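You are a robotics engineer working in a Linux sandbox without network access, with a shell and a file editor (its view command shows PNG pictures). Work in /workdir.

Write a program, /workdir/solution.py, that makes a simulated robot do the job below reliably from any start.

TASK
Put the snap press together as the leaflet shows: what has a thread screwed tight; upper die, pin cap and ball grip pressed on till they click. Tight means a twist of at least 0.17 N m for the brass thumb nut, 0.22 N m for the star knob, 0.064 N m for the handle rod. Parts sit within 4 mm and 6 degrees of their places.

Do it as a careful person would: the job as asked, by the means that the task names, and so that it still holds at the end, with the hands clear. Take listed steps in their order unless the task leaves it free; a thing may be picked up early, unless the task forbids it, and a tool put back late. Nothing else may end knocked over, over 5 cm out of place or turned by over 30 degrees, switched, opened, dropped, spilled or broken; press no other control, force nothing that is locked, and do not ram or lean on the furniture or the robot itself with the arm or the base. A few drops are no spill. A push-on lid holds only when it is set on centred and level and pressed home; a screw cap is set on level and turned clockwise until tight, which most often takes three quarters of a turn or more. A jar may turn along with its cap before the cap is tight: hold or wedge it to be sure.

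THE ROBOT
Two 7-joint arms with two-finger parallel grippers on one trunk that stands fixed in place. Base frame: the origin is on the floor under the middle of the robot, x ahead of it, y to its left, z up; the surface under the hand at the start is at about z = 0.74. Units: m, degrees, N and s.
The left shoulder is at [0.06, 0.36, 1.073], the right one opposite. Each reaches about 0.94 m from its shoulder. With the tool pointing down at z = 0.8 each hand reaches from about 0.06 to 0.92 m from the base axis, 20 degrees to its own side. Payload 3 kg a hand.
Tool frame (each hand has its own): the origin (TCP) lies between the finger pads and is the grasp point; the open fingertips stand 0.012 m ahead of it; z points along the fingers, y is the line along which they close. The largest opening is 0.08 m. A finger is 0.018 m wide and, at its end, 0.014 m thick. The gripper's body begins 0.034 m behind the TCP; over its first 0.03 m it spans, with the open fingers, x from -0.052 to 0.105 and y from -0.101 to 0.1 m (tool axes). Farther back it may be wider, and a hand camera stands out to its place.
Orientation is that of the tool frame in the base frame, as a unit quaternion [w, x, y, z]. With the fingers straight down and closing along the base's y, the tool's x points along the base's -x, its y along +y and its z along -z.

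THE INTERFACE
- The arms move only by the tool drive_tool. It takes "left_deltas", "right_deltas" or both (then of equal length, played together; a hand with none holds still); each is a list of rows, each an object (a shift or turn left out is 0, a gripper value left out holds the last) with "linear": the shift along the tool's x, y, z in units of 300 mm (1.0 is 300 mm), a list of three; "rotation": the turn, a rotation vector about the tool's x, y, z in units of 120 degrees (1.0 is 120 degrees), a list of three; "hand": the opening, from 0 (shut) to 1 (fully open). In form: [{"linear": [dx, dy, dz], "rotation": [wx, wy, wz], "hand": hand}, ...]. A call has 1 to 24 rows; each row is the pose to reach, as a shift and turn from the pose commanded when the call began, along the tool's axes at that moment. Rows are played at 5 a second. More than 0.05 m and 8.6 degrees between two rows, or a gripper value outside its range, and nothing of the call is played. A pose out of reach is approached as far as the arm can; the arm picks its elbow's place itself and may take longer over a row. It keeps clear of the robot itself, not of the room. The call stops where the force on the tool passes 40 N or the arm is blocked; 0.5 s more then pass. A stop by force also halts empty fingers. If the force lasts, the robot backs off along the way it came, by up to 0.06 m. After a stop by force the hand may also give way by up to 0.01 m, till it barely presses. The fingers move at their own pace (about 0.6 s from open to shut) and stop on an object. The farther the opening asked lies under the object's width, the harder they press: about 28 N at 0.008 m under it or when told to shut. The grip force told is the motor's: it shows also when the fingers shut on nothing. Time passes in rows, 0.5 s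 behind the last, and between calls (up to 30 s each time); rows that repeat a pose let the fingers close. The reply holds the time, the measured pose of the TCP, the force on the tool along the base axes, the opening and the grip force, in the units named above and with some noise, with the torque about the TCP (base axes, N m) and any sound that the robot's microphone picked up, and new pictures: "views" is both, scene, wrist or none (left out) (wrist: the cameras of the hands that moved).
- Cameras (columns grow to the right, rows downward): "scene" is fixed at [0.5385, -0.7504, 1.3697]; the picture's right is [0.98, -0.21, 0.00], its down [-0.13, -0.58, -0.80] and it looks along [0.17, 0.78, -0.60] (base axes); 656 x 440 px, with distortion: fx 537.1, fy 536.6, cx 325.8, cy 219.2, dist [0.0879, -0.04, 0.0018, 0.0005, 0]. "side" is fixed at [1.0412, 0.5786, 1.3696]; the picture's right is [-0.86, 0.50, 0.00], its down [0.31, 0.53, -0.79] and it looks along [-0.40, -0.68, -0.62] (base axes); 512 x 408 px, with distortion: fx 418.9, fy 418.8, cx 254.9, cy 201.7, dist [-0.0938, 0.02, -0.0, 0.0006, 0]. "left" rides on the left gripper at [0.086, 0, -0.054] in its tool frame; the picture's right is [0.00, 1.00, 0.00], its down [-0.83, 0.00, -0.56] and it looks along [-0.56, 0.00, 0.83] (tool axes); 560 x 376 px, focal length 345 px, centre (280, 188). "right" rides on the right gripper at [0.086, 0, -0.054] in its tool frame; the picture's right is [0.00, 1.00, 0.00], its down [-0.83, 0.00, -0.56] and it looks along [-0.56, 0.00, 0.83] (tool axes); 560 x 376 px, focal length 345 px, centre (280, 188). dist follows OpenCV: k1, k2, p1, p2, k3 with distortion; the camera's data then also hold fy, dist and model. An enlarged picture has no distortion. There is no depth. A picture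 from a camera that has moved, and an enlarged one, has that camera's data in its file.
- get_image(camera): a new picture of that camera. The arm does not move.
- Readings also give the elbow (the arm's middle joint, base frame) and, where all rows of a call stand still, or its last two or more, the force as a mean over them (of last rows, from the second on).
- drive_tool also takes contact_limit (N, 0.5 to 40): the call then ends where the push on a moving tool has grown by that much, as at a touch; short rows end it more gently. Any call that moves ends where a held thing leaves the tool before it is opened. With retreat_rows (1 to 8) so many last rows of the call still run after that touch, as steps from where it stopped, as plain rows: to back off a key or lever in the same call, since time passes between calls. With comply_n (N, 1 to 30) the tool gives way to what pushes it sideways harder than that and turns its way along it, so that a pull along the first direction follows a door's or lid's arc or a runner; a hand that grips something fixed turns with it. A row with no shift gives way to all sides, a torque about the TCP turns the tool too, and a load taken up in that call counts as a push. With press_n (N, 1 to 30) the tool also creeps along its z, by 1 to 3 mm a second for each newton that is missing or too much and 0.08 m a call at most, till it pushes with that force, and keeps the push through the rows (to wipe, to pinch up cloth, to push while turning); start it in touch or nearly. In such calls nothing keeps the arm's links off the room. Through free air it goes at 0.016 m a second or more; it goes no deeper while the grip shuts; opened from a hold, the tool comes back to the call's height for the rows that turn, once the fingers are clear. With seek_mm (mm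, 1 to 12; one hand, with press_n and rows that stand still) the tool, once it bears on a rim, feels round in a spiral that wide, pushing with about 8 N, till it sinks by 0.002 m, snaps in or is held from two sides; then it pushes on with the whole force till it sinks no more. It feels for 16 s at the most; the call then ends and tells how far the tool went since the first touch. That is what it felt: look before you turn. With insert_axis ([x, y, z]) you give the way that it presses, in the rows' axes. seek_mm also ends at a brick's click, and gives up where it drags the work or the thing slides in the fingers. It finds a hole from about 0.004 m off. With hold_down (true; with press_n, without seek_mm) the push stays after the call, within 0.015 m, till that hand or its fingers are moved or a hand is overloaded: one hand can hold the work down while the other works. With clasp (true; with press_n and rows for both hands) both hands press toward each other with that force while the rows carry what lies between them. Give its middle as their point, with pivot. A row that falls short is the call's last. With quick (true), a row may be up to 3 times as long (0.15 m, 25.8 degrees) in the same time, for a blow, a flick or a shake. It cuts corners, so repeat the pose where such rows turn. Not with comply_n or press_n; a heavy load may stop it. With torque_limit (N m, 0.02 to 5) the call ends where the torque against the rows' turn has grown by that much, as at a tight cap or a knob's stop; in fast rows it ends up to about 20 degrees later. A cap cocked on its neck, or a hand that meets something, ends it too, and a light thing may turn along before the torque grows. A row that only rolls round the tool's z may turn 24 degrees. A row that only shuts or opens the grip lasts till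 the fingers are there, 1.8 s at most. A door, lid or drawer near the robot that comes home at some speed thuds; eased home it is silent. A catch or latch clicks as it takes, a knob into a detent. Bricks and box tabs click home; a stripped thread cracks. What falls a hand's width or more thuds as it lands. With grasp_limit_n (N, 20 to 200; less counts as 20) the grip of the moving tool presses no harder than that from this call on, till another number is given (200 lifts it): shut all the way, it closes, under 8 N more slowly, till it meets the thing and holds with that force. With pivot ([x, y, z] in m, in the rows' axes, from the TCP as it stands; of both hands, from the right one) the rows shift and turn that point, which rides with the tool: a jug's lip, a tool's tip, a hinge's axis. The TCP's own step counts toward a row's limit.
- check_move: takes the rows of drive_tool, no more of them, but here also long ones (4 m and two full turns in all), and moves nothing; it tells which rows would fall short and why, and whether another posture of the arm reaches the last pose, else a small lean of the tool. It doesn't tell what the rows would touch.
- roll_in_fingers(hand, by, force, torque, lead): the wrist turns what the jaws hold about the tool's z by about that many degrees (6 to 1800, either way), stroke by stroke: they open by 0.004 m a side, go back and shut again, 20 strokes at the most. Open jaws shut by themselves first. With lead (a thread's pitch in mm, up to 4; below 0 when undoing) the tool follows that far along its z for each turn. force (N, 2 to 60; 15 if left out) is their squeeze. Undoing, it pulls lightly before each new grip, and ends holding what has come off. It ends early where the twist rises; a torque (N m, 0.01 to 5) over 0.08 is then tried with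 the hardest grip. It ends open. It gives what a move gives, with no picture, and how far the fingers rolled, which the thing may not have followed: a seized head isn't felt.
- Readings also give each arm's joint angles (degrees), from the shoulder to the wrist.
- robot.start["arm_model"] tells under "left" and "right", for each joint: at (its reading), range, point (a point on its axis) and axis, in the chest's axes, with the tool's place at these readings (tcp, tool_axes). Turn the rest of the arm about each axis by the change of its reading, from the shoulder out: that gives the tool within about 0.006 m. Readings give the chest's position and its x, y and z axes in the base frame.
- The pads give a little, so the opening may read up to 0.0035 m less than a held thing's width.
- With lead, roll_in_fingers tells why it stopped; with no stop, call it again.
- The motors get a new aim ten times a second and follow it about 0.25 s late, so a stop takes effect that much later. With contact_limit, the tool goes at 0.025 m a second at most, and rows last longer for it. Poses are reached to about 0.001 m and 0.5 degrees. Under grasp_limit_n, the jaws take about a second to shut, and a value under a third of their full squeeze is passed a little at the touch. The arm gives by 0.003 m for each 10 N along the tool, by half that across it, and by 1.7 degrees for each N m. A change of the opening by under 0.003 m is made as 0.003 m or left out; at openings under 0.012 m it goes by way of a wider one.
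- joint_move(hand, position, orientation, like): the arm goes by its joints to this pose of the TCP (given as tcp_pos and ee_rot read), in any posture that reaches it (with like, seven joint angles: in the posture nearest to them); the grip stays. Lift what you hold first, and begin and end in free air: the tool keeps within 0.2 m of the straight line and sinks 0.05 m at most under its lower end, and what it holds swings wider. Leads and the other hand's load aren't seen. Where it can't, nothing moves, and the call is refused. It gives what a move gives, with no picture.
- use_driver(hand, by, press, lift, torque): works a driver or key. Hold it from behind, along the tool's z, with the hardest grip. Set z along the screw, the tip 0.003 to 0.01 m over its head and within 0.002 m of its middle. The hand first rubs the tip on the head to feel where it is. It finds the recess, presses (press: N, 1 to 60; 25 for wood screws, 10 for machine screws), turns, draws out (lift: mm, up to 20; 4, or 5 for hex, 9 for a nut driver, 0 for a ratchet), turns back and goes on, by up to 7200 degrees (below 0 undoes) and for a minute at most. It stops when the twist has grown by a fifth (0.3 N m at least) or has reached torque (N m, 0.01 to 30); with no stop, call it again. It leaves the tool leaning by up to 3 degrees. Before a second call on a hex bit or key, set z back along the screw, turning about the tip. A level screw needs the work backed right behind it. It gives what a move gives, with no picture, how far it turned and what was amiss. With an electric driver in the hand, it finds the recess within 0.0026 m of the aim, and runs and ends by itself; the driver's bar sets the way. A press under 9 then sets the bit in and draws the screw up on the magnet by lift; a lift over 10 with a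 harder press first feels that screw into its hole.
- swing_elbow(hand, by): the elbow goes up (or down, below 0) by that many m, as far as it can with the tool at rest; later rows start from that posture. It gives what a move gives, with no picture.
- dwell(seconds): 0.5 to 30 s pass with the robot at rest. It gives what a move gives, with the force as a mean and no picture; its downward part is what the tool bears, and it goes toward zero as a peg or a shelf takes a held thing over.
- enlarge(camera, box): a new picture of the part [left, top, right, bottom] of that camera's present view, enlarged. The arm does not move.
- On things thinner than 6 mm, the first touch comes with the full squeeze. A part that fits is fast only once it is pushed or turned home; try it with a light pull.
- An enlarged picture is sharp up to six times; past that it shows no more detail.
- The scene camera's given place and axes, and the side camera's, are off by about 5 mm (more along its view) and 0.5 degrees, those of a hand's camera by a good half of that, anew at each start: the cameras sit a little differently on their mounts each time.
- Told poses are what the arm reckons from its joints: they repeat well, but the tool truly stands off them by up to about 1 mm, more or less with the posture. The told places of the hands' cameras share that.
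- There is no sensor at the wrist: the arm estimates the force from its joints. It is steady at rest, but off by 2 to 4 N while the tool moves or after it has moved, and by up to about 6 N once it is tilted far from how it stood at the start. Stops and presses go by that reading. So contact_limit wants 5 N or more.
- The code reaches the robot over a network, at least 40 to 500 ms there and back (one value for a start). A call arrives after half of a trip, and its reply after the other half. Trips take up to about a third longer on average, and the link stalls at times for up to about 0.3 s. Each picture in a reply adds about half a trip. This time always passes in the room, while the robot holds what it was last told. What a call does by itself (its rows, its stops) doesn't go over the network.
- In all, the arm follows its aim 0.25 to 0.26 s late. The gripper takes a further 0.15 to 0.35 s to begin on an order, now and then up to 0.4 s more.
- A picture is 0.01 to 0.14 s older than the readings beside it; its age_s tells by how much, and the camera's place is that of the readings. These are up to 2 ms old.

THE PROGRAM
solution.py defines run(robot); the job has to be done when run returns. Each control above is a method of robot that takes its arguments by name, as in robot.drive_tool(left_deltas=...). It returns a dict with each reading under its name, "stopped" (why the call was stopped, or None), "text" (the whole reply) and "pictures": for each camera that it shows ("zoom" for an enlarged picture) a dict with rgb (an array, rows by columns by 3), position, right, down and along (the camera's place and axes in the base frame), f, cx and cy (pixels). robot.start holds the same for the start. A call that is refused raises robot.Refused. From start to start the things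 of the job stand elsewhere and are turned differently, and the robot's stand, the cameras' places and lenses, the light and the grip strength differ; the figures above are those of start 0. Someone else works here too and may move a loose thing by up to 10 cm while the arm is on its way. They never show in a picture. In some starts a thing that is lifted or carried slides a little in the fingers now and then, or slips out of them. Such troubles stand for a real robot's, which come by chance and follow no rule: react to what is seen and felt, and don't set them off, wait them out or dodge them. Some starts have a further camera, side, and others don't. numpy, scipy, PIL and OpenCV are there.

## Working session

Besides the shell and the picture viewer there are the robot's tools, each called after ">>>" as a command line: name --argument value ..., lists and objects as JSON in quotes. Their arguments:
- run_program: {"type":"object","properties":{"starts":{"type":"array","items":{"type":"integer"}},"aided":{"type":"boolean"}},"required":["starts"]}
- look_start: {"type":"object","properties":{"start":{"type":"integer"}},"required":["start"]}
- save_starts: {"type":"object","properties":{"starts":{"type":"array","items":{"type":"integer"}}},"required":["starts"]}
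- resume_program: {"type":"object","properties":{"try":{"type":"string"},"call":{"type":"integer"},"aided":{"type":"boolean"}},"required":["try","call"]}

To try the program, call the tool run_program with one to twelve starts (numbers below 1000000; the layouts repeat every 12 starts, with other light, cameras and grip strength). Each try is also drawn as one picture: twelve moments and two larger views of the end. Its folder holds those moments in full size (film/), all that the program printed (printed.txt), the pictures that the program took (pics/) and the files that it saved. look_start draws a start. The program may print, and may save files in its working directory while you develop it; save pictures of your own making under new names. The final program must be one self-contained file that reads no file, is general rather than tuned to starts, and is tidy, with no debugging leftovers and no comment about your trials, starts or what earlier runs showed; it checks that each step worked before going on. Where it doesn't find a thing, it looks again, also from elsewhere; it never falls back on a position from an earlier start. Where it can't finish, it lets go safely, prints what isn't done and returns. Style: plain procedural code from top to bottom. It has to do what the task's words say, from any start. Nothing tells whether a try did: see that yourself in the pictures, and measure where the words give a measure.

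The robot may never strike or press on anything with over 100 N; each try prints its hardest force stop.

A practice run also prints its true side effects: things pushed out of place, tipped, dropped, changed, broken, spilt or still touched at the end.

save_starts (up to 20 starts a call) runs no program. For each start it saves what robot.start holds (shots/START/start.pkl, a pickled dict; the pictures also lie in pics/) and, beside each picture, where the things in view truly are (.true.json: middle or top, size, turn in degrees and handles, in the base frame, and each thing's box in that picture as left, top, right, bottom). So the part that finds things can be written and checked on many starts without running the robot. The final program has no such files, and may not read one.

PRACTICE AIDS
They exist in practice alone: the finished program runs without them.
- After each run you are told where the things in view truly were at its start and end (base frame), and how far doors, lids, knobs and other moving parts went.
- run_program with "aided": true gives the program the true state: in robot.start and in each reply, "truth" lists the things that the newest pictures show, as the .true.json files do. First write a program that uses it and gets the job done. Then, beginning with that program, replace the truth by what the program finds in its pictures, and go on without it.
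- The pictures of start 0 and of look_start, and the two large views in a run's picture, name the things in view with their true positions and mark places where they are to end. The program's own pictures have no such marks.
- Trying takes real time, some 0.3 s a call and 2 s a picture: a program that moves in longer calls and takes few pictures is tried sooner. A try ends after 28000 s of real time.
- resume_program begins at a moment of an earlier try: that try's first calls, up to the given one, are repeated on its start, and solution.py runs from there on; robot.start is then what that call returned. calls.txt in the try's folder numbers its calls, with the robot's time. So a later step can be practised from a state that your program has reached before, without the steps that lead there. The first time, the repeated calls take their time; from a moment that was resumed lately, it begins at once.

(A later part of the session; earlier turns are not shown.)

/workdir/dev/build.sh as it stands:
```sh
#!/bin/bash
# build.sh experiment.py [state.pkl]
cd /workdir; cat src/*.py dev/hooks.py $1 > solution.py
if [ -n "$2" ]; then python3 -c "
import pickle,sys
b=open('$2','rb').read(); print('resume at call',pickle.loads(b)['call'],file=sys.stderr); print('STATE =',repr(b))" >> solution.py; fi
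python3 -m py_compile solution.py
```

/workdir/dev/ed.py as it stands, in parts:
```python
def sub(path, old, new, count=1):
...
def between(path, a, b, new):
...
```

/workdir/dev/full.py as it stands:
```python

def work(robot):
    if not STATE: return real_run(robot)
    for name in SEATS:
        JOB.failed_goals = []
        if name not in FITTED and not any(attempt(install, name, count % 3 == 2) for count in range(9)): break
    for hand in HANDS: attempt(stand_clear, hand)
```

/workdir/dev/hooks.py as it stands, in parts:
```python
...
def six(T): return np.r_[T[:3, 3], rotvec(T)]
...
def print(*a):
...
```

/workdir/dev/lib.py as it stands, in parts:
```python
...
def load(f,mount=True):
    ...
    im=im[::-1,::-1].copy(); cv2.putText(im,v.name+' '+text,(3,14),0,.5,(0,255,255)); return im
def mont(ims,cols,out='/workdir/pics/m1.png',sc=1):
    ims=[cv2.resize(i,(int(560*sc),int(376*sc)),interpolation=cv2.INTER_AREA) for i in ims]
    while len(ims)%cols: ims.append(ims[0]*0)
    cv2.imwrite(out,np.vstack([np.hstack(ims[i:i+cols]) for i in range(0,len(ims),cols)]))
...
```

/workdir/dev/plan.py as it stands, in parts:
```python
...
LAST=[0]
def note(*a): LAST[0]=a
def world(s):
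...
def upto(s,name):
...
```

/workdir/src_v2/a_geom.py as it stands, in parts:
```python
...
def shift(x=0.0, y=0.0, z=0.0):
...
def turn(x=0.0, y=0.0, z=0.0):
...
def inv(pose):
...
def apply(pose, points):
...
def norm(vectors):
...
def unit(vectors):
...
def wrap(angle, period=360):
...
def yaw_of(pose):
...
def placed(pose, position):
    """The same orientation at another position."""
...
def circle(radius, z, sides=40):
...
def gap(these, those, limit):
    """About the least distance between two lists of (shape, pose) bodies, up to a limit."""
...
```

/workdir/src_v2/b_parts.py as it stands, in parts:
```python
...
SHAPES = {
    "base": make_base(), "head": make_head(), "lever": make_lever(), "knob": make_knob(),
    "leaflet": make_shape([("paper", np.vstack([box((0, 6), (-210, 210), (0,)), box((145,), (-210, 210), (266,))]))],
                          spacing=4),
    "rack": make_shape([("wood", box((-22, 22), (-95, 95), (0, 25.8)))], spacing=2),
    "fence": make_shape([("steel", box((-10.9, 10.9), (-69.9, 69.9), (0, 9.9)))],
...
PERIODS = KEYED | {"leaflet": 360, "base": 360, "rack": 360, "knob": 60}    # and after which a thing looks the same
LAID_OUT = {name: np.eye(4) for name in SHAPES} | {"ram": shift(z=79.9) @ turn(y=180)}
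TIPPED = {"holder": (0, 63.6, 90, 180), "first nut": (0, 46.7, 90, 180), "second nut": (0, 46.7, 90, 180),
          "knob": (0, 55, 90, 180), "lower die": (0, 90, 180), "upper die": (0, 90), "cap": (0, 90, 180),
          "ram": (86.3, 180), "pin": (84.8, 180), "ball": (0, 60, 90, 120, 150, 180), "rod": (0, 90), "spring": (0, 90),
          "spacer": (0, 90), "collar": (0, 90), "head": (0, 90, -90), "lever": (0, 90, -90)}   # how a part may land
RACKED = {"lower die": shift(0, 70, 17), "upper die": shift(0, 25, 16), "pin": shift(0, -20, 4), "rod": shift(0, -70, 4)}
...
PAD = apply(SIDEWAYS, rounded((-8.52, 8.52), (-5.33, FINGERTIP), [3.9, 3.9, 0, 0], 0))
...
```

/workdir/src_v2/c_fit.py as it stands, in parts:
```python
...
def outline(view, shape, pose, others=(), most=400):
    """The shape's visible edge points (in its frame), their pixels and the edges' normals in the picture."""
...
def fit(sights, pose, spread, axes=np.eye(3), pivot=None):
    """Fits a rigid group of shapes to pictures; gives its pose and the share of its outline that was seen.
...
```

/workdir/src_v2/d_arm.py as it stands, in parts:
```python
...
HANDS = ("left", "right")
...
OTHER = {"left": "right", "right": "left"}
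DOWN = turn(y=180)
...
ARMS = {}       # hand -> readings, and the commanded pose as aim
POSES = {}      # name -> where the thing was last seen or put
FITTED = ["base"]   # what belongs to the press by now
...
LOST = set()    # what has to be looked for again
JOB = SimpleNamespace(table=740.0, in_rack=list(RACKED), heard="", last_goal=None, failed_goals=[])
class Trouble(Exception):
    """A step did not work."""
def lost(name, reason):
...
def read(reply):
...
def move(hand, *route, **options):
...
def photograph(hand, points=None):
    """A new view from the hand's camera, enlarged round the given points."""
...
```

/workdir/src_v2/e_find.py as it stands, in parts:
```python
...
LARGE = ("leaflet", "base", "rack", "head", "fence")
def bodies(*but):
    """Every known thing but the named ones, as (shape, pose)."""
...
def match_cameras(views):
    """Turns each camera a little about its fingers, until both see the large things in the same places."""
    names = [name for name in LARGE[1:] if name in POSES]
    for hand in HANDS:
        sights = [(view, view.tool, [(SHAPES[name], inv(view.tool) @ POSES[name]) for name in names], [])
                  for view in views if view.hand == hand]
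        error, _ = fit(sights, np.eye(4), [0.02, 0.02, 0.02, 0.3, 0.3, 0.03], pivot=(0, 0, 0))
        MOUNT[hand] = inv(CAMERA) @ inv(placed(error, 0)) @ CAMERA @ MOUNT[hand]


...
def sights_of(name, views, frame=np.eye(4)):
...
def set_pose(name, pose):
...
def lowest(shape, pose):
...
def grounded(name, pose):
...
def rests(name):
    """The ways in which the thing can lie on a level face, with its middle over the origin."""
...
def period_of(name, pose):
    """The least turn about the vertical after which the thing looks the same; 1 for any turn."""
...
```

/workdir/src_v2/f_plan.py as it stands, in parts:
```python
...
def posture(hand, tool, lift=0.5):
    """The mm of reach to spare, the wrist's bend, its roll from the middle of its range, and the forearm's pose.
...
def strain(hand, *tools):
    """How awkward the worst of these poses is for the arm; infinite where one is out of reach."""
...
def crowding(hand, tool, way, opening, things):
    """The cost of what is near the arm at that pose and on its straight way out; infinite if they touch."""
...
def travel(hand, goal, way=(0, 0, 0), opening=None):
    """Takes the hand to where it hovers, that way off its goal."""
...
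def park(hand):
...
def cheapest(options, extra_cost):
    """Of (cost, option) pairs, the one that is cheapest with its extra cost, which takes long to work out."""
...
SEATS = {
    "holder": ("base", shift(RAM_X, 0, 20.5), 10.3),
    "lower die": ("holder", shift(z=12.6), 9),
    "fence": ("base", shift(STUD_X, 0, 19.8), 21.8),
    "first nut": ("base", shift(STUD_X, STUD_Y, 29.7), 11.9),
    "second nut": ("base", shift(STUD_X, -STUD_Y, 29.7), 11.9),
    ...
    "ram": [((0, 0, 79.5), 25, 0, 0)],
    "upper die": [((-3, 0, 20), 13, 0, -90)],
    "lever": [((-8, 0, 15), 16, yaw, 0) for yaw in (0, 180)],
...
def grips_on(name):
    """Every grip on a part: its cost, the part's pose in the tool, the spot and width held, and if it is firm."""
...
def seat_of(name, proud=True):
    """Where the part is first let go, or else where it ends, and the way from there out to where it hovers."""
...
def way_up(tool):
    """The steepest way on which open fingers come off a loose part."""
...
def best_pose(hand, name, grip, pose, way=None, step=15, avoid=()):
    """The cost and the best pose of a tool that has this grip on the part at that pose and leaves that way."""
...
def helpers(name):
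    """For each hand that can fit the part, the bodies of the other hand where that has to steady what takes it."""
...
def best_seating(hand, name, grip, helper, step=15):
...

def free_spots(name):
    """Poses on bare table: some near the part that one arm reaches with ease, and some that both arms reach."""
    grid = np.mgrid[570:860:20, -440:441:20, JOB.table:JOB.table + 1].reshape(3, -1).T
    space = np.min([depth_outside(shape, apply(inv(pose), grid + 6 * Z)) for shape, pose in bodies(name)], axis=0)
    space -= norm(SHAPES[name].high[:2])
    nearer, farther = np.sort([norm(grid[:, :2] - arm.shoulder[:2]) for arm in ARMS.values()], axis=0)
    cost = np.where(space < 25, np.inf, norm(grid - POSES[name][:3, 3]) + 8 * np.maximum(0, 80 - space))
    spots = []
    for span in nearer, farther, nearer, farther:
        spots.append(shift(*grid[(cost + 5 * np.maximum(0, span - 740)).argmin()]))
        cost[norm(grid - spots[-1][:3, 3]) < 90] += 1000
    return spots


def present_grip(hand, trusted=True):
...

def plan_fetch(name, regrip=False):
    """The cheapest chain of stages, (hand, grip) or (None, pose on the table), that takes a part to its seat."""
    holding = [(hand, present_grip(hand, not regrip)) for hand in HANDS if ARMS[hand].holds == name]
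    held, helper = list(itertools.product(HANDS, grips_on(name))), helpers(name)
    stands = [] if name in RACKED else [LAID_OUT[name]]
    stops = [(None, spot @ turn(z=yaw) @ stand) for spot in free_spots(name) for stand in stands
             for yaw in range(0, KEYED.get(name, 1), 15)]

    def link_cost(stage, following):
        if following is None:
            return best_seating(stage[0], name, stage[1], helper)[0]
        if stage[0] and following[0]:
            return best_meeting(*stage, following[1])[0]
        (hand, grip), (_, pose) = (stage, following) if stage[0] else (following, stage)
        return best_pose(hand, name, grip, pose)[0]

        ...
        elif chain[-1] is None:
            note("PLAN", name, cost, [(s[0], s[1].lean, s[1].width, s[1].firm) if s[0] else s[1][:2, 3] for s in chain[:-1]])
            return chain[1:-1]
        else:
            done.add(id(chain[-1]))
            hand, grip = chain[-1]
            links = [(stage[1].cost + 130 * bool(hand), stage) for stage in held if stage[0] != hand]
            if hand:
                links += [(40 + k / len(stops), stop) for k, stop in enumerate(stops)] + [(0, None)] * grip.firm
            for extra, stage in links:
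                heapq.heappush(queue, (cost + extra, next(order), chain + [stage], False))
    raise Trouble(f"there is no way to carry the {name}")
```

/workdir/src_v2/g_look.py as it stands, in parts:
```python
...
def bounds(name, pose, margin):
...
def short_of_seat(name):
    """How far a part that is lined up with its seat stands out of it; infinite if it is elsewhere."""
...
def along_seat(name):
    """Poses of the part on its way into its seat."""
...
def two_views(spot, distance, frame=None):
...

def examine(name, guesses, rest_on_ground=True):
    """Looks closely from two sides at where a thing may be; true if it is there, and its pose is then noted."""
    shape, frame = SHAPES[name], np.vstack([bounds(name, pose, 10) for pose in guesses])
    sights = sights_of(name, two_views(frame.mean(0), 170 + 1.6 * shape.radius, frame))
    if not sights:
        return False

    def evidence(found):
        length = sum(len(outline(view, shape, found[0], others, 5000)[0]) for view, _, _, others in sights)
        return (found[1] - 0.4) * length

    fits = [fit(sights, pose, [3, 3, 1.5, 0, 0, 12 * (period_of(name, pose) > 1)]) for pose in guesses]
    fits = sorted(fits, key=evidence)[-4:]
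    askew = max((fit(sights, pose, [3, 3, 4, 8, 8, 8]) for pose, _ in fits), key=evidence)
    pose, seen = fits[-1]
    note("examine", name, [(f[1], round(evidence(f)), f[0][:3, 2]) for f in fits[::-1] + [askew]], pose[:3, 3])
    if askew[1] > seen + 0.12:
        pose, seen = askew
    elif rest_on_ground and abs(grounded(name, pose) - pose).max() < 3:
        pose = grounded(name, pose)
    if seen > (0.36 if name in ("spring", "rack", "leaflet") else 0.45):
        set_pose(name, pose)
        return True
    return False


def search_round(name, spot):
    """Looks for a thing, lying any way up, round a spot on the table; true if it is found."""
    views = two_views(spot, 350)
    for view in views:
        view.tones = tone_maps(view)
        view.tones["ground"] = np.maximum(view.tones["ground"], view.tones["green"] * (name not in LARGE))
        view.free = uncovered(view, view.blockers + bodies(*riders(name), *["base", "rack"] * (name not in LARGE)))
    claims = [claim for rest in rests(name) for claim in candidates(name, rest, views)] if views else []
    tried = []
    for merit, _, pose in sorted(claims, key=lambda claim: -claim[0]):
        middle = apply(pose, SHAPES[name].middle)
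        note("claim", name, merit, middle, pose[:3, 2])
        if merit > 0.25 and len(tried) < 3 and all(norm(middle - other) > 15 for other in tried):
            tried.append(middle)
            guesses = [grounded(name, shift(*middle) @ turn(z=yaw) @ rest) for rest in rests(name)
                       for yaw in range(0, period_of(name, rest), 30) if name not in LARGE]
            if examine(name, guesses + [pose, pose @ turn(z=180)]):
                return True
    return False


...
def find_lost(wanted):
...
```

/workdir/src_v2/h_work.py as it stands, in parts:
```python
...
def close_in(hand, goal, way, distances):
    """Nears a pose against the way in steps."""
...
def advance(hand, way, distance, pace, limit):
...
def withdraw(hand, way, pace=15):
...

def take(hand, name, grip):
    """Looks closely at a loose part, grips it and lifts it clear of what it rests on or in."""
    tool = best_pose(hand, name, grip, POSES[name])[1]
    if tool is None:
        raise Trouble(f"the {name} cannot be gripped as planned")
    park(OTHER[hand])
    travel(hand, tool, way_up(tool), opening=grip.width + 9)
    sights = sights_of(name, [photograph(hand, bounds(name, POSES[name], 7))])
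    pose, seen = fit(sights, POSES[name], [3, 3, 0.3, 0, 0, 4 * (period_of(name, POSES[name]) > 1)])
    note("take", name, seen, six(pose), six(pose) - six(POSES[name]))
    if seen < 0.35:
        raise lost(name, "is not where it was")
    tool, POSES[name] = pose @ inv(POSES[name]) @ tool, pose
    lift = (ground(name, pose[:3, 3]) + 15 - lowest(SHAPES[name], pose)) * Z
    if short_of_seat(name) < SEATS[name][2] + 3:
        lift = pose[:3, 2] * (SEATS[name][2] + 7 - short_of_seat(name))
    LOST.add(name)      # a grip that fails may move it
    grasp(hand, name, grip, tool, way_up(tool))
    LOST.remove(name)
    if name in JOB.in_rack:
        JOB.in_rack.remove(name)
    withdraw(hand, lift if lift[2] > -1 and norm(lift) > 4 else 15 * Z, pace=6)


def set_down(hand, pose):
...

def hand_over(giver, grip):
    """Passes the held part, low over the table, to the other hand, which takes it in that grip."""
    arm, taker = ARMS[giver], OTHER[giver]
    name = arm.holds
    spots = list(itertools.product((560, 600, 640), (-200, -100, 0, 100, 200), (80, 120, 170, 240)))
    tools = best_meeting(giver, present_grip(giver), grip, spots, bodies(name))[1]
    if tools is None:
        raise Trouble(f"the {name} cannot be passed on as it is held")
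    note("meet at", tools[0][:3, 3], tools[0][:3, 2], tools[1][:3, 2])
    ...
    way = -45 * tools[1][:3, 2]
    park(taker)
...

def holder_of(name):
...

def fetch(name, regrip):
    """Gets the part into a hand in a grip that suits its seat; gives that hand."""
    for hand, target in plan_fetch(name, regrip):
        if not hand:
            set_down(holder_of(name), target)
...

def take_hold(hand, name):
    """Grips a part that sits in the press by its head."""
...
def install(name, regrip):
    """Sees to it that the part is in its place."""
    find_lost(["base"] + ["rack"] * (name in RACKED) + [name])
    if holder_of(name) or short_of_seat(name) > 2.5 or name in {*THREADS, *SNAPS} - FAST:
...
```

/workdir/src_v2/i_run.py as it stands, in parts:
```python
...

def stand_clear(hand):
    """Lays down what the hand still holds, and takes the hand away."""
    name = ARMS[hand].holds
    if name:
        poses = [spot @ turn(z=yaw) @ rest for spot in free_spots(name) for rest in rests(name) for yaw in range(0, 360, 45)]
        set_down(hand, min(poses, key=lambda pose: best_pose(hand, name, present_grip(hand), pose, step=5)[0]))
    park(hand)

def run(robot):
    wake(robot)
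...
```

```bash
cd /workdir; cat > /tmp/t.py <<'E'
import sys; sys.argv=['x']
__name__='x'
exec(open('/workdir/dev/plan.py').read())
upto(9,'collar')
others=bodies('collar')
top=POSES['collar'][:3,3]+(-4,0,7.85); best=[]
for lean,yaw,(op,side) in itertools.product((0,14,-14,21,-21,30,-30,35,40,45,50),range(0,360,10),((0,0),(80,44.7),(80,-44.7))):
    tool=turn(z=yaw)@turn(y=lean)@DOWN
    c=apply(tool,PAD+side*Y); c=c[c[:,2]<c[:,2].min()+0.2].mean(0)
    tool=shift(*(top-c))@tool
    c=strain('left',tool,shift(z=30)@tool)
    if c<np.inf:
        c2=crowding('left',tool,30*Z,op,others)
        if c2<np.inf: best.append((round(c+c2),round(c),lean,yaw,side,np.round(posture('left',tool)[:3]).tolist()))
print(len(best)); [print(b) for b in sorted(best)[:12]]
E
time python3 /tmp/t.py | sed 's/np.float64//g'
```

```text
5
(65, 19, 35, 190, 44.7, [16.0, 30.0, -106.0])
(70, 50, 50, 140, 0, [8.0, 31.0, 151.0])
(78, 33, 40, 180, 44.7, [16.0, 22.0, -122.0])
(86, 17, 40, 190, 44.7, [21.0, 24.0, -99.0])
(107, 55, 35, 170, 44.7, [3.0, 31.0, -143.0])
real	0m1.255s
user	0m1.679s
sys	0m0.179s
```

```bash
cd /workdir; cat dev/ed.py; cat > /tmp/e.py <<'E'
exec(open('/workdir/dev/ed.py').read())
between(G,'def examine(','def search_round(','''def examine(name, guesses, rest_on_ground=True):
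    """Looks closely from two sides at where a thing may be; true if it is there, and its pose is then noted."""
    shape, frame = SHAPES[name], np.vstack([bounds(name, pose, 10) for pose in guesses])
    sights = sights_of(name, two_views(frame.mean(0), 170 + 1.6 * shape.radius, frame))
    if not sights:
        return False

    def evidence(found):
        length = sum(len(outline(view, shape, found[0], others, 5000)[0]) for view, _, _, others in sights)
        return (found[1] - 0.3) * length

    def view_by_view(found):
        """Rates a pose anew, leaving each view its own small error."""
        shares = [fit([sight], found[0], [0.6, 0.6, 0.6, 0, 0, 0])[1] for sight in sights]
        return found[0], np.mean([share for share in shares if share] or 0)

    fits = [fit(sights, pose, [3, 3, 1.5, 0, 0, 12 * (period_of(name, pose) > 1)]) for pose in guesses]
    fits = sorted(map(view_by_view, sorted(fits, key=evidence)[-6:]), key=evidence)[-4:]
    askew = view_by_view(max((fit(sights, pose, [3, 3, 4, 8, 8, 8]) for pose, _ in fits), key=evidence))
    pose, seen = fits[-1]
    note("examine", name, [(f[1], round(evidence(f)), f[0][:3, 2]) for f in fits[::-1] + [askew]], pose[:3, 3])
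    if askew[1] > seen + 0.12:
        pose, seen = askew
    elif rest_on_ground and abs(grounded(name, pose) - pose).max() < 3:
        pose = grounded(name, pose)
    if seen > (0.36 if name in FAINT else 0.45):
        set_pose(name, pose)
        return True
    return False


''')
sub(B,'LAID_OUT = {','''FAINT = ("spring", "first nut", "second nut", "rack", "leaflet")           # these show less of their drawn outline
LAID_OUT = {''')
sub(F,'''    raise Trouble(f"there is no way to carry the {name}")
''','''    return None


def plan_drag(name):
    """The hand, its pose with one open fingertip on the part, and the pull that takes it to where it can be gripped."""
    shape, pose, others = SHAPES[name], POSES[name], bodies(name)
    middle = apply(pose, shape.middle)
    options = []
    for hand, lean, yaw, side in itertools.product(HANDS, range(-30, 51, 5), range(0, 360, 5), (-44.7, 44.7)):
        rim = 0.6 * shape.high[1] * unit((ARMS[hand].shoulder - middle) * (1, 1, 0)) * (abs(pose[2, 2]) > 0.9)
        tool = turn(z=yaw) @ turn(y=lean) @ DOWN
        tips = apply(tool, PAD + side * Y)
        tip = tips[tips[:, 2] < tips[:, 2].min() + 0.2].mean(0)
        tool = placed(tool, middle + rim + (middle[2] - lowest(shape, pose)) * Z - tip)
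        options.append((strain(hand, tool, shift(z=30) @ tool), (hand, tool)))
    _, choice = cheapest(options, lambda option: crowding(*option, 30 * Z, 80, others))
    if choice is None:
        raise Trouble(f"the {name} is out of reach")
    hand, tool = choice

    def cost_after(pull):
        for share in 0.25, 0.5, 0.75, 1:
            moved = shift(*(pull * share))
            if (strain(hand, moved @ tool) + crowding(hand, moved @ tool, 30 * Z, 80, others) == np.inf
                    or gap([(shape, shift(z=2) @ moved @ pose)], others, 1) < 1):
                return np.inf
        grips = [(grip.cost, (taker, name, grip)) for taker in HANDS for grip in grips_on(name)]
        return min(cheapest(grips, lambda option: best_pose(*option, moved @ pose)[0])[0],
                   500 - gap([(shape, moved @ pose)], others, 200))

    _, pull = cheapest([(0, pull) for length in (25, 50) for pull in circle(length, 0, 16)], cost_after)
    if pull is None:
        raise Trouble(f"the {name} cannot be drawn clear")
    note("DRAG", hand, tool[:3, 3], tool[:3, 2], pull, cost_after(pull))
    return hand, tool, pull
''')
between(H,'def fetch(','        if not hand:','''def draw_clear(name):
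    """Draws a part across the table with a fingertip."""
    hand, tool, pull = plan_drag(name)
    park(OTHER[hand])
    travel(hand, tool, 30 * Z, opening=80)
    close_in(hand, look_closely(hand, name) @ tool, Z, [4])
    LOST.add(name)
    advance(hand, Z, 8, 1, 7)
    move(hand, shift(*pull) @ ARMS[hand].aim, pace=3)
    note("dragged", ARMS[hand].force)
    POSES[name] = shift(*pull) @ POSES[name]
    withdraw(hand, 30 * Z)
    find_lost([name])


def fetch(name, regrip):
    """Gets the part into a hand in a grip that suits its seat; gives that hand."""
    stages = plan_fetch(name, regrip)
    if stages is None and not holder_of(name) and name not in JOB.in_rack:
        draw_clear(name)
        stages = plan_fetch(name)
    if stages is None:
        raise Trouble(f"there is no way to carry the {name}")
    for hand, target in stages:
''')
between(H,'def take(hand','    lift = (ground','''def look_closely(hand, name):
    """Updates a loose part's pose from an enlarged picture; gives the change."""
    before = POSES[name]
    sights = sights_of(name, [photograph(hand, bounds(name, before, 7))])
    pose, seen = fit(sights, before, [3, 3, 0.3, 0, 0, 4 * (period_of(name, before) > 1)])
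    note("take", name, seen, six(pose), six(pose) - six(before))
    if seen < (0.3 if name in FAINT else 0.35):
        raise lost(name, "is not where it was")
    POSES[name] = pose
    return pose @ inv(before)


def take(hand, name, grip):
    """Looks closely at a loose part, grips it and lifts it clear of what it rests on or in."""
    tool = best_pose(hand, name, grip, POSES[name])[1]
    if tool is None:
        raise Trouble(f"the {name} cannot be gripped as planned")
    park(OTHER[hand])
    travel(hand, tool, way_up(tool), opening=grip.width + 9)
    tool, pose = look_closely(hand, name) @ tool, POSES[name]
''')
sub(H,'''        park(OTHER[hand])
        take_hold(hand, name)''','''        POSES[name] = along_seat(name)[0] @ shift(z=max(0, short_of_seat(name)))
        park(OTHER[hand])
        take_hold(hand, name)''')
sub(F,'((-3, 0, 20), 13, 0, -90)','((-3, 0, 21), 13, 0, -90)')
E
python3 /tmp/e.py; grep -n "def examine" -B3 src/g_look.py | head; grep -n "def search_round" src/g_look.py; cat > /tmp/t.py <<'E'
import sys; sys.argv=['x']
__name__='x'
exec(open('/workdir/dev/plan.py').read())
for s in (9,):
  for dx,dy in (0,0),(3,-3),(-3,3),(3,3):
    upto(s,'collar'); t=time.time(); POSES['collar']=shift(dx,dy,0)@POSES['collar']
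    h,tool,pull=plan_drag('collar'); print(LAST[0],time.time()-t)
    POSES['collar']=shift(*pull)@POSES['collar']; print(plan_fetch('collar') and LAST[0])
E
python3 /tmp/t.py | sed 's/np.float64//g;s/array//g'
```

```text
def sub(path, old, new, count=1):
    path='/workdir/'+path; s=open(path).read(); assert old in s, (path, old[:60]); open(path,'w').write(s.replace(old,new,count))
def between(path, a, b, new):
    path='/workdir/'+path; s=open(path).read(); i=s.index(a); j=s.index(b,i) if b else len(s); open(path,'w').write(s[:i]+new+s[j:])
A,B,C,D,E,F,G,H=['src/%s.py'%n for n in 'a_geom b_parts c_fit d_arm e_find f_plan g_look h_work'.split()]
139-    return views + view_from_new_side(spot, distance, views, frame)
140-
141-
142:def examine(name, guesses, rest_on_ground=True):
173:def search_round(name, spot):
('DRAG', 'left', ([913.82, 277.33, 761.  ]), ([ 0.56,  0.1 , -0.82]), ([-25.,   0.,   0.]), (486.62678372985295)) 2.4120423793792725
None
('DRAG', 'left', ([916.82, 274.36, 761.  ]), ([ 0.56,  0.1 , -0.82]), ([19.13, 46.19,  0.  ]), (422.8608861189556)) 3.0080740451812744
None
('DRAG', 'left', ([907.02, 279.4 , 761.  ]), ([ 0.55,  0.15, -0.82]), ([-9.57, 23.1 ,  0.  ]), (122.43795549719363)) 3.4511845111846924
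('PLAN', 'collar', (203.10349479978117), [([919.43, 258.1 ]), ('left', -30, 33, True), ([810., 420.]), ('left', -14, 33, True)])
('DRAG', 'left', ([913.02, 279.39, 761.  ]), ([ 0.55,  0.15, -0.82]), ([-17.68,  17.68,   0.  ]), (154.18522822140363)) 3.153458833694458
('PLAN', 'collar', (234.2809366659454), [([917.32, 252.68]), ('left', 40, 33, False), ([610., 100.]), ('left', -14, 33, True)])
```

```bash
cd /workdir; cat > /tmp/t.py <<'E'
import sys; sys.argv=['x']
__name__='x'
exec(open('/workdir/dev/plan.py').read())
ims=[]
for s in range(12):
    world(s); im=np.full((300,500,3),255,np.uint8)
    def px(p): return np.c_[250-p[:,1]*.5, 290-(p[:,0]-500)*.5].round().astype(np.int32)
    g={}
    for n,P in POSES.items():
        for c in SHAPES[n].corners: cv2.polylines(im,[cv2.convexHull(px(apply(P,c)))],True,(0,0,0))
        if n not in RACKED:
            cv2.putText(im,n[:3],tuple(map(int,px(P[None,:3,3])[0]+(6,-4))),0,.38,(0,0,255))
            g[n]=round(gap([(SHAPES[n],P)],bodies(n,*RACKED),200))
    cv2.putText(im,str(s),(5,20),0,.7,(255,0,0)); ims.append(im); print(s,sorted(g.values())[:8])
cv2.imwrite('/workdir/pics/m1.png',np.vstack([np.hstack(ims[k:k+3]) for k in range(0,12,3)]))
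E
python3 /tmp/t.py; for r in runs/033* runs/030*; do python3 - <<E
import pickle,numpy as np
s=pickle.load(open('$r/state_holder.pkl','rb')); P=s['POSES']; print('$r',[(n,P[n][:2,3].round().tolist(),round(np.degrees(np.arctan2(P[n][1,0],P[n][0,0])))) for n in ('leaflet','ball','base')])
E
done
```

```text
0 [25, 25, 27, 27, 30, 30, 31, 32]
1 [33, 33, 34, 36, 36, 41, 41, 42]
2 [27, 27, 27, 27, 28, 28, 30, 34]
3 [18, 18, 23, 23, 24, 24, 28, 46]
4 [18, 18, 36, 36, 41, 41, 42, 43]
5 [18, 18, 27, 27, 30, 32, 33, 33]
6 [21, 21, 22, 22, 25, 31, 33, 35]
7 [17, 17, 23, 23, 29, 29, 31, 36]
8 [34, 34, 35, 35, 38, 40, 40, 46]
9 [15, 15, 25, 28, 32, 33, 33, 33]
10 [19, 19, 25, 31, 40, 40, 40, 40]
11 [23, 25, 26, 26, 34, 38, 38, 39]
runs/033_start121 [('leaflet', [978.0, -243.0], -3), ('ball', [754.0, -256.0], 0), ('base', [725.0, -8.0], 15)]
runs/033_start125 [('leaflet', [988.0, -315.0], 9), ('ball', [752.0, -212.0], 0), ('base', [746.0, -5.0], -1)]
runs/033_start126 [('leaflet', [969.0, -148.0], 14), ('ball', [865.0, -142.0], 0), ('base', [780.0, 92.0], 15)]
runs/033_start127 [('leaflet', [964.0, -253.0], -1), ('ball', [722.0, -279.0], 0), ('base', [757.0, 6.0], -2)]
runs/030_start120 [('leaflet', [912.0, -145.0], 8), ('ball', [632.0, -225.0], 0), ('base', [746.0, -27.0], 6)]
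runs/030_start122 [('leaflet', [984.0, -205.0], -8), ('ball', [692.0, -220.0], 0), ('base', [743.0, 15.0], 15)]
runs/030_start123 [('leaflet', [1012.0, -81.0], -2), ('ball', [710.0, -34.0], 0), ('base', [742.0, 98.0], -1)]
runs/030_start124 [('leaflet', [913.0, -304.0], -12), ('ball', [755.0, -245.0], 0), ('base', [731.0, -14.0], 12)]
```

View /workdir/pics/m1.png

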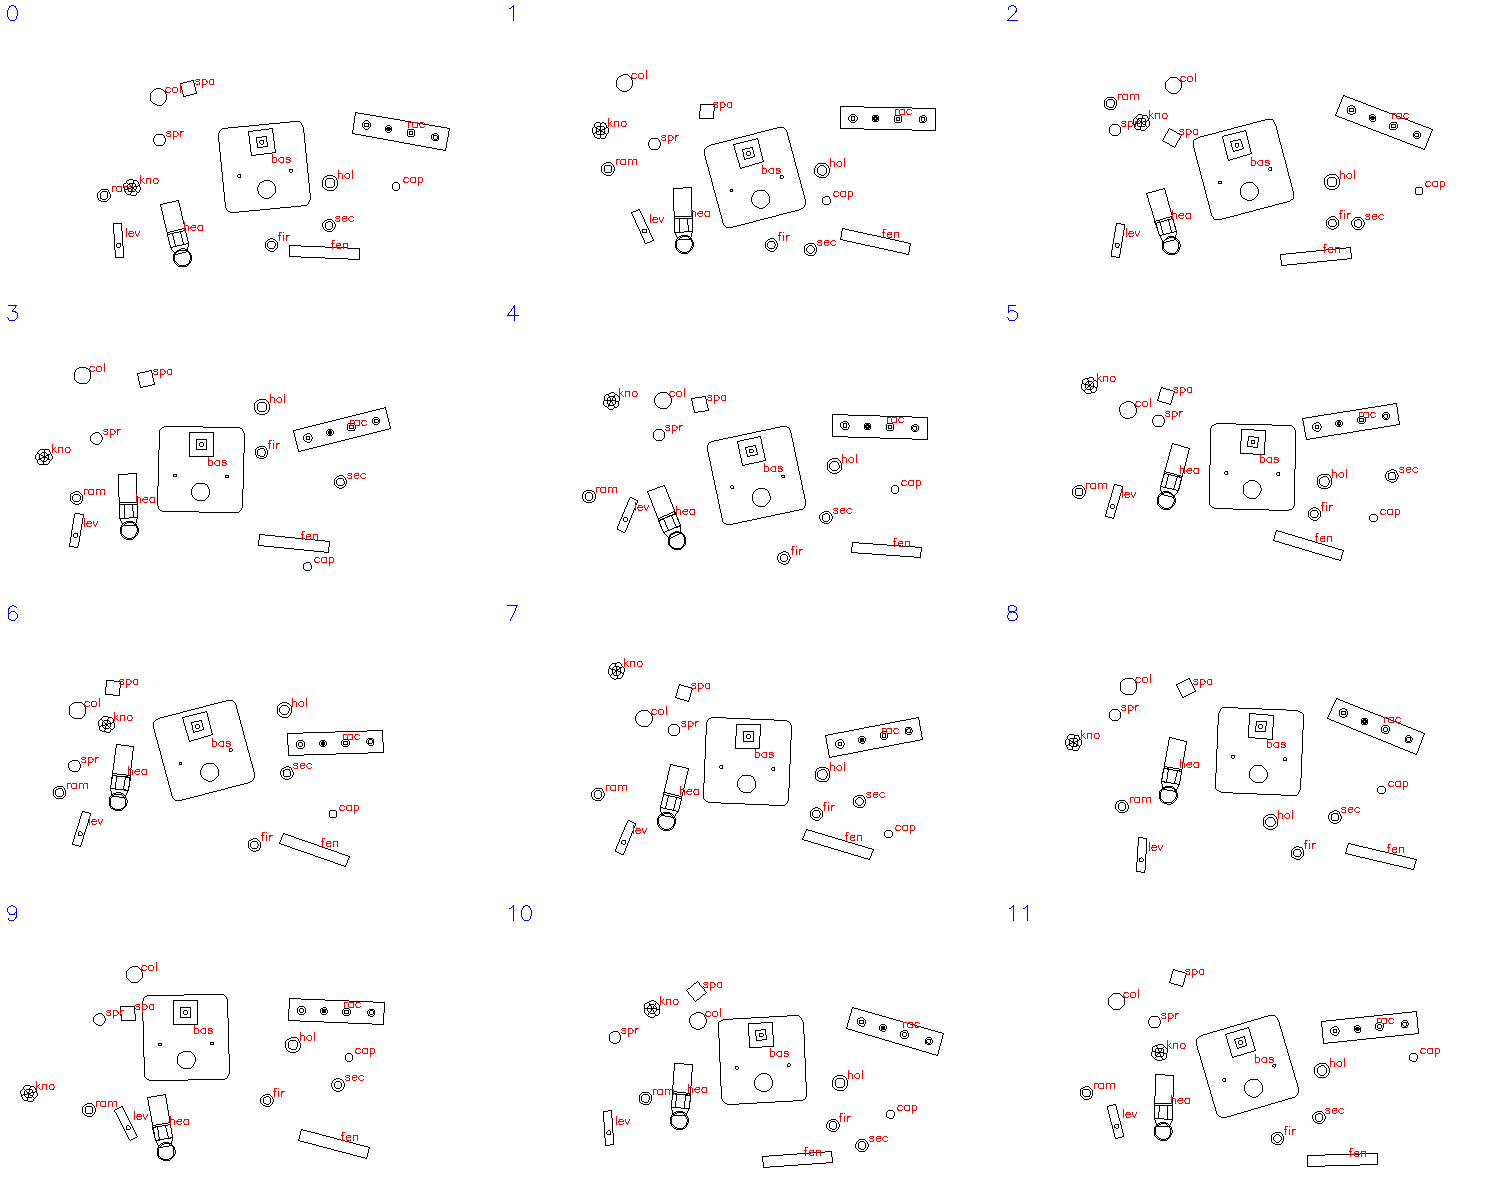

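```bash
cd /workdir; cat > /tmp/e.py <<'E'
exec(open('/workdir/dev/ed.py').read())
sub(F,'''def free_spots(name):
    """Poses on bare table: some near the part that one arm reaches with ease, and some that both arms reach."""''',
'''def free_spots(name, away_from=()):
    """Poses on bare table: some near the part that one arm reaches with ease, and some that both arms reach."""''')
sub(F,'''    space -= norm(SHAPES[name].high[:2])
''','''    space = np.min([space - norm(SHAPES[name].high[:2])] + [norm(grid[:, :2] - spot) - 180 for spot in away_from], axis=0)
''')
sub(F,'''def plan_fetch(name, regrip=False):
    """The cheapest chain of stages, (hand, grip) or (None, pose on the table), that takes a part to its seat."""''',
'''def plan_carry(name, regrip=False, away_from=()):
    """The cheapest chain of stages that takes a part to its seat, or else away from the given spots.

    A stage is (hand, grip) or (None, pose on the table). Gives None if there is no such chain.
    """''')
sub(F,'for spot in free_spots(name) for stand in stands','for spot in free_spots(name, away_from) for stand in stands')
sub(F,'''            return best_seating(stage[0], name, stage[1], helper)[0]
''','''            return 0 if away_from else best_seating(stage[0], name, stage[1], helper)[0]
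''')
sub(F,'''for k, stop in enumerate(stops)] + [(0, None)] * grip.firm
''','''for k, stop in enumerate(stops)]
            if (not hand and len(chain) > 1) if away_from else (hand and grip.firm):
                links.append((0, None))
''')
sub(F,"held, helper = list(itertools.product(HANDS, grips_on(name))), helpers(name)","held, helper = list(itertools.product(HANDS, grips_on(name))), away_from or helpers(name)")
sub(F,'''        return min(cheapest(grips, lambda option: best_pose(*option, moved @ pose)[0])[0],
                   500 - gap([(shape, moved @ pose)], others, 200))
''','''        far = max(0, norm((middle + pull - ARMS[hand].shoulder)[:2]) - 780)
        return min(cheapest(grips, lambda option: best_pose(*option, moved @ pose)[0])[0],
                   500 + far - gap([(shape, moved @ pose)], others, 80))
''')
between(H,'def fetch(','def take_hold(','''def carry(name, stages):
    for hand, target in stages:
        if not hand:
            set_down(holder_of(name), target)
        elif holder_of(name):
            hand_over(holder_of(name), target)
        else:
            take(hand, name, target)


def make_way(name):
    """Sets aside a loose part that is in the way of this one, or else draws this one clear."""
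    spots = [POSES[name][:2, 3], seat_of(name)[0][:2, 3]]
    blockers = []
    for other in sorted(POSES.keys() & SEATS.keys() - {name, *FITTED, *JOB.in_rack}):
        pose = POSES.pop(other)
        to_part, to_seat = norm(spots - pose[:2, 3])
        if min(to_part, to_seat) < 180 and plan_carry(name):
            blockers.append((0, other))
        elif to_part < 150:
            blockers.append((to_part, other))
        POSES[other] = pose
    for _, other in sorted(blockers):
        find_lost([other])
        stages = plan_carry(other, away_from=spots)
        if stages:
            return carry(other, stages)
    return draw_clear(name)


def fetch(name, regrip):
    """Gets the part into a hand in a grip that suits its seat; gives that hand."""
    for _ in range(4):
        stages = plan_carry(name, regrip)
        if stages is not None:
            carry(name, stages)
            return holder_of(name)
        if holder_of(name):
            break
        make_way(name)
    raise Trouble(f"there is no way to carry the {name}")


''')
sub(F,'''    if choice is None:
        raise Trouble(f"the {name} is out of reach")''','''    if choice is None or name in JOB.in_rack:
        raise Trouble(f"the {name} is out of reach")''')
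# a part that was being set aside is laid down before anything else is tried
between('src/i_run.py','def stand_clear','def run(','''def stand_clear(hand):
    lay_down(hand)
    park(hand)


''')
sub(H,'def hand_over(','''def lay_down(hand):
    """Lays whatever the hand holds on the table, any way up."""
    name = ARMS[hand].holds
    if name:
        poses = [spot @ turn(z=yaw) @ rest for spot in free_spots(name) for rest in rests(name) for yaw in range(0, 360, 45)]
        set_down(hand, min(poses, key=lambda pose: best_pose(hand, name, present_grip(hand), pose, step=5)[0]))


def hand_over(''')
sub(H,'''    find_lost(["base"] + ["rack"]''','''    for hand in HANDS:
        if ARMS[hand].holds != name:
            lay_down(hand)
    find_lost(["base"] + ["rack"]''')
E
python3 /tmp/e.py; sed -i 's/plan_fetch/plan_carry/g' dev/*.py; grep -n plan_fetch src/*.py
python3 - <<'E'
exec(open('/workdir/dev/ed.py').read())
sub('dev/plan.py',"try: ch=plan_carry(n); d=","try: ch=plan_carry(n); d='NONE' if ch is None else ")
E
cat > dev/rand.py <<'E'
# rand.py from to : planner coverage on random layouts ; rand.py tip from to : coverage of tipped parts
import sys; ARGS=sys.argv[1:]; sys.argv=['x']; MAIN=__name__=='__main__'; __name__='x'
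exec(open('/workdir/dev/plan.py').read())
OBS={}
for s in range(12):
    world(s)
    for n,P in POSES.items():
        if n not in RACKED: OBS.setdefault(n,[]).append([*P[:2,3],wrap(yaw_of(P@inv(LAID_OUT[n])))])
OBS={n:np.array(v) for n,v in OBS.items() if len(v)==12}
COMMON=np.mean([v[:,:2]-v[:,:2].mean(0) for v in OBS.values()],0)
def random_world(seed):
    rng=np.random.default_rng(seed); world(0); POSES.clear(); JOB.in_rack[:]=list(RACKED)
    c=np.r_[COMMON[rng.integers(12)]+rng.normal(size=2)*5,0]
    POSES['leaflet']=shift(rng.uniform(940,1010)+c[0],rng.uniform(-300,-130)+c[1],740)@turn(z=rng.uniform(-14,14))
    for n in ['base','rack','head','fence']+[n for n in OBS if n not in LARGE]+['ball']:
        if n=='ball': m,sd=np.array([730,-200,0]),np.array([55,50,0])
        else: v=OBS[n]-np.c_[COMMON,np.zeros(12)]; m,sd=v.mean(0),v.std(0)
        for k in range(2000):
            x,y,a=m+c+sd*rng.uniform(-1.8,1.8,3)*(1+k/500)
            P=shift(x,y,740)@turn(z=a)@LAID_OUT[n]
            if x>555 and gap([(SHAPES[n],P)],bodies(),16)>=16: break
        set_pose(n,P) if n=='rack' else POSES.update({n:P})
def show(ch): return '>'.join('%s%d%s'%(h[0],g.lean,'' if g.firm else '*') if h else 'T' for h,g in ch)
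OUT=[]
def carry(name,stages):
    if stages[-1][0] is None: POSES[name]=stages[-1][1]; OUT.append('aside:'+name)
def draw_clear(name):
    h,t,pull=plan_drag(name); POSES[name]=shift(*pull)@POSES[name]; OUT.append('drag:%s%s'%(name,pull[:2].round()))
def seat(n):
    POSES[n]=seat_of(n,False)[0]; FITTED.append(n)
    if n in JOB.in_rack: JOB.in_rack.remove(n)
def whole(only=None):
    OUT.clear()
    for n in SEATS:
        t=time.time()
        if n in POSES and (not only or n in only):
            p=POSES[n][:2,3].round()
            try: fetch(n,False)
            except Trouble as e: OUT.append('FAIL %s %s'%(e,p))
            if time.time()-t>25: OUT.append('%s t%.0f'%(n,time.time()-t))
        seat(n)
    return OUT
if MAIN and ARGS[0]!='tip':
    for seed in range(int(ARGS[0]),int(ARGS[1])):
        random_world(seed); print(seed,POSES['base'][:2,3].round(),whole(),flush=True)
elif MAIN:
    for seed in range(int(ARGS[1]),int(ARGS[2])):
        random_world(seed); rng=np.random.default_rng(seed)
        for n in SEATS:
            if n in JOB.in_rack: JOB.in_rack.remove(n)
            a,b=POSES[n][:3,3],seat_of(n)[0][:3,3]
            for tip,rest in zip(TIPPED.get(n,[0]),rests(n)):
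                if len(ARGS)>3 and n not in ARGS[3].split(','): continue
                for k in range(500):
                    p=a+(b-a)*rng.uniform()+rng.normal(size=3)*50
                    P=grounded(n,shift(*p)@turn(z=rng.uniform(0,360))@rest)
                    if 540<p[0]<860 and gap([(SHAPES[n],shift(z=2)@P)],bodies(n),1.5)>=1.5: break
                POSES[n]=P; t=time.time(); ch=plan_carry(n)
                print(seed,n,'|',tip,'|','NONE' if ch is None else show(ch),'|',P[:3,3].round(),'gap %.0f t%.0f'%(gap([(SHAPES[n],P)],bodies(n),99),time.time()-t),flush=True)
            seat(n)
E
cat > /tmp/t.py <<'E'
__name__='y'
exec(open('/workdir/dev/rand.py').read())
for dx,dy in (0,0),(3,-3),(-3,-3),(5,0):
    world(9); JOB.in_rack[:]=list(RACKED); POSES['collar']=shift(dx,dy,0)@POSES['collar']; t=time.time(); print(whole(['collar']),time.time()-t,POSES['spring'][:2,3])
E
OMP_NUM_THREADS=1 python3 /tmp/t.py
```

```text
['aside:spring', 'drag:collar[ 0. 50.]'] 6.777660846710205 [761.01 128.21]
['aside:spring', 'drag:collar[ 0. 50.]'] 6.258564472198486 [761.01 128.21]
['aside:spring', 'drag:collar[ 0. 50.]'] 6.228699207305908 [761.01 128.21]
['aside:spring', 'drag:collar[ 0. 50.]'] 6.591512441635132 [761.01 128.21]
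```

```bash
cd /workdir; dev/build.sh dev/full.py; export OMP_NUM_THREADS=1; (nohup python3 dev/rand.py 0 70 > /tmp/rand.txt 2>&1 &); (nohup python3 dev/rand.py tip 0 8 > /tmp/tip.txt 2>&1 &); sleep 45; cat /tmp/rand.txt /tmp/tip.txt
```

```text
0 [752.   1.] ['aside:spring', 'drag:collar[-35.  35.]']
0 holder | 0 | r0 | [684. -23. 760.] gap 0 t1
0 holder | 63.6 | r-14 | [ 702. -137.  748.] gap 35 t0
0 holder | 90 | r-40 | [ 651. -140.  755.] gap 29 t0
0 holder | 180 | r0*>l0 | [ 730. -172.  761.] gap 69 t2
0 lower die | 0 | r0 | [ 771. -165.  740.] gap 71 t0
0 lower die | 90 | NONE | [758. -69. 768.] gap 0 t1
0 lower die | 180 | r0*>l0 | [ 787. -139.  761.] gap 50 t2
0 fence | 0 | r-7 | [574. -47. 740.] gap 24 t0
0 first nut | 0 | l-7 | [765.  65. 760.] gap 0 t2
0 first nut | 46.7 | NONE | [ 747. -108.  745.] gap 6 t1
0 first nut | 90 | NONE | [632.  47. 752.] gap 16 t1
0 first nut | 180 | r0*>l-7 | [589.  -7. 754.] gap 65 t12
0 second nut | 0 | r-7 | [ 752. -205.  740.] gap 68 t1
0 second nut | 46.7 | r-7 | [ 734. -150.  745.] gap 42 t1
0 second nut | 90 | NONE | [ 735. -187.  752.] gap 62 t1
0 second nut | 180 | l40*>r-7 | [ 751. -139.  754.] gap 42 t15
0 spacer | 0 | l-14 | [817.  78. 760.] gap 0 t0
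0 spacer | 90 | NONE | [819. -73. 774.] gap 0 t0
0 head | 0 | r-7 | [555. 117. 740.] gap 56 t0
0 head | 90 | NONE | [604. 139. 758.] gap 6 t0
0 head | -90 | l-50*>T>r-7 | [601. 107. 758.] gap 5 t2
0 collar | 0 | NONE | [769.  64. 760.] gap 0 t1
0 collar | 90 | NONE | [802. 206. 756.] gap 17 t0
```

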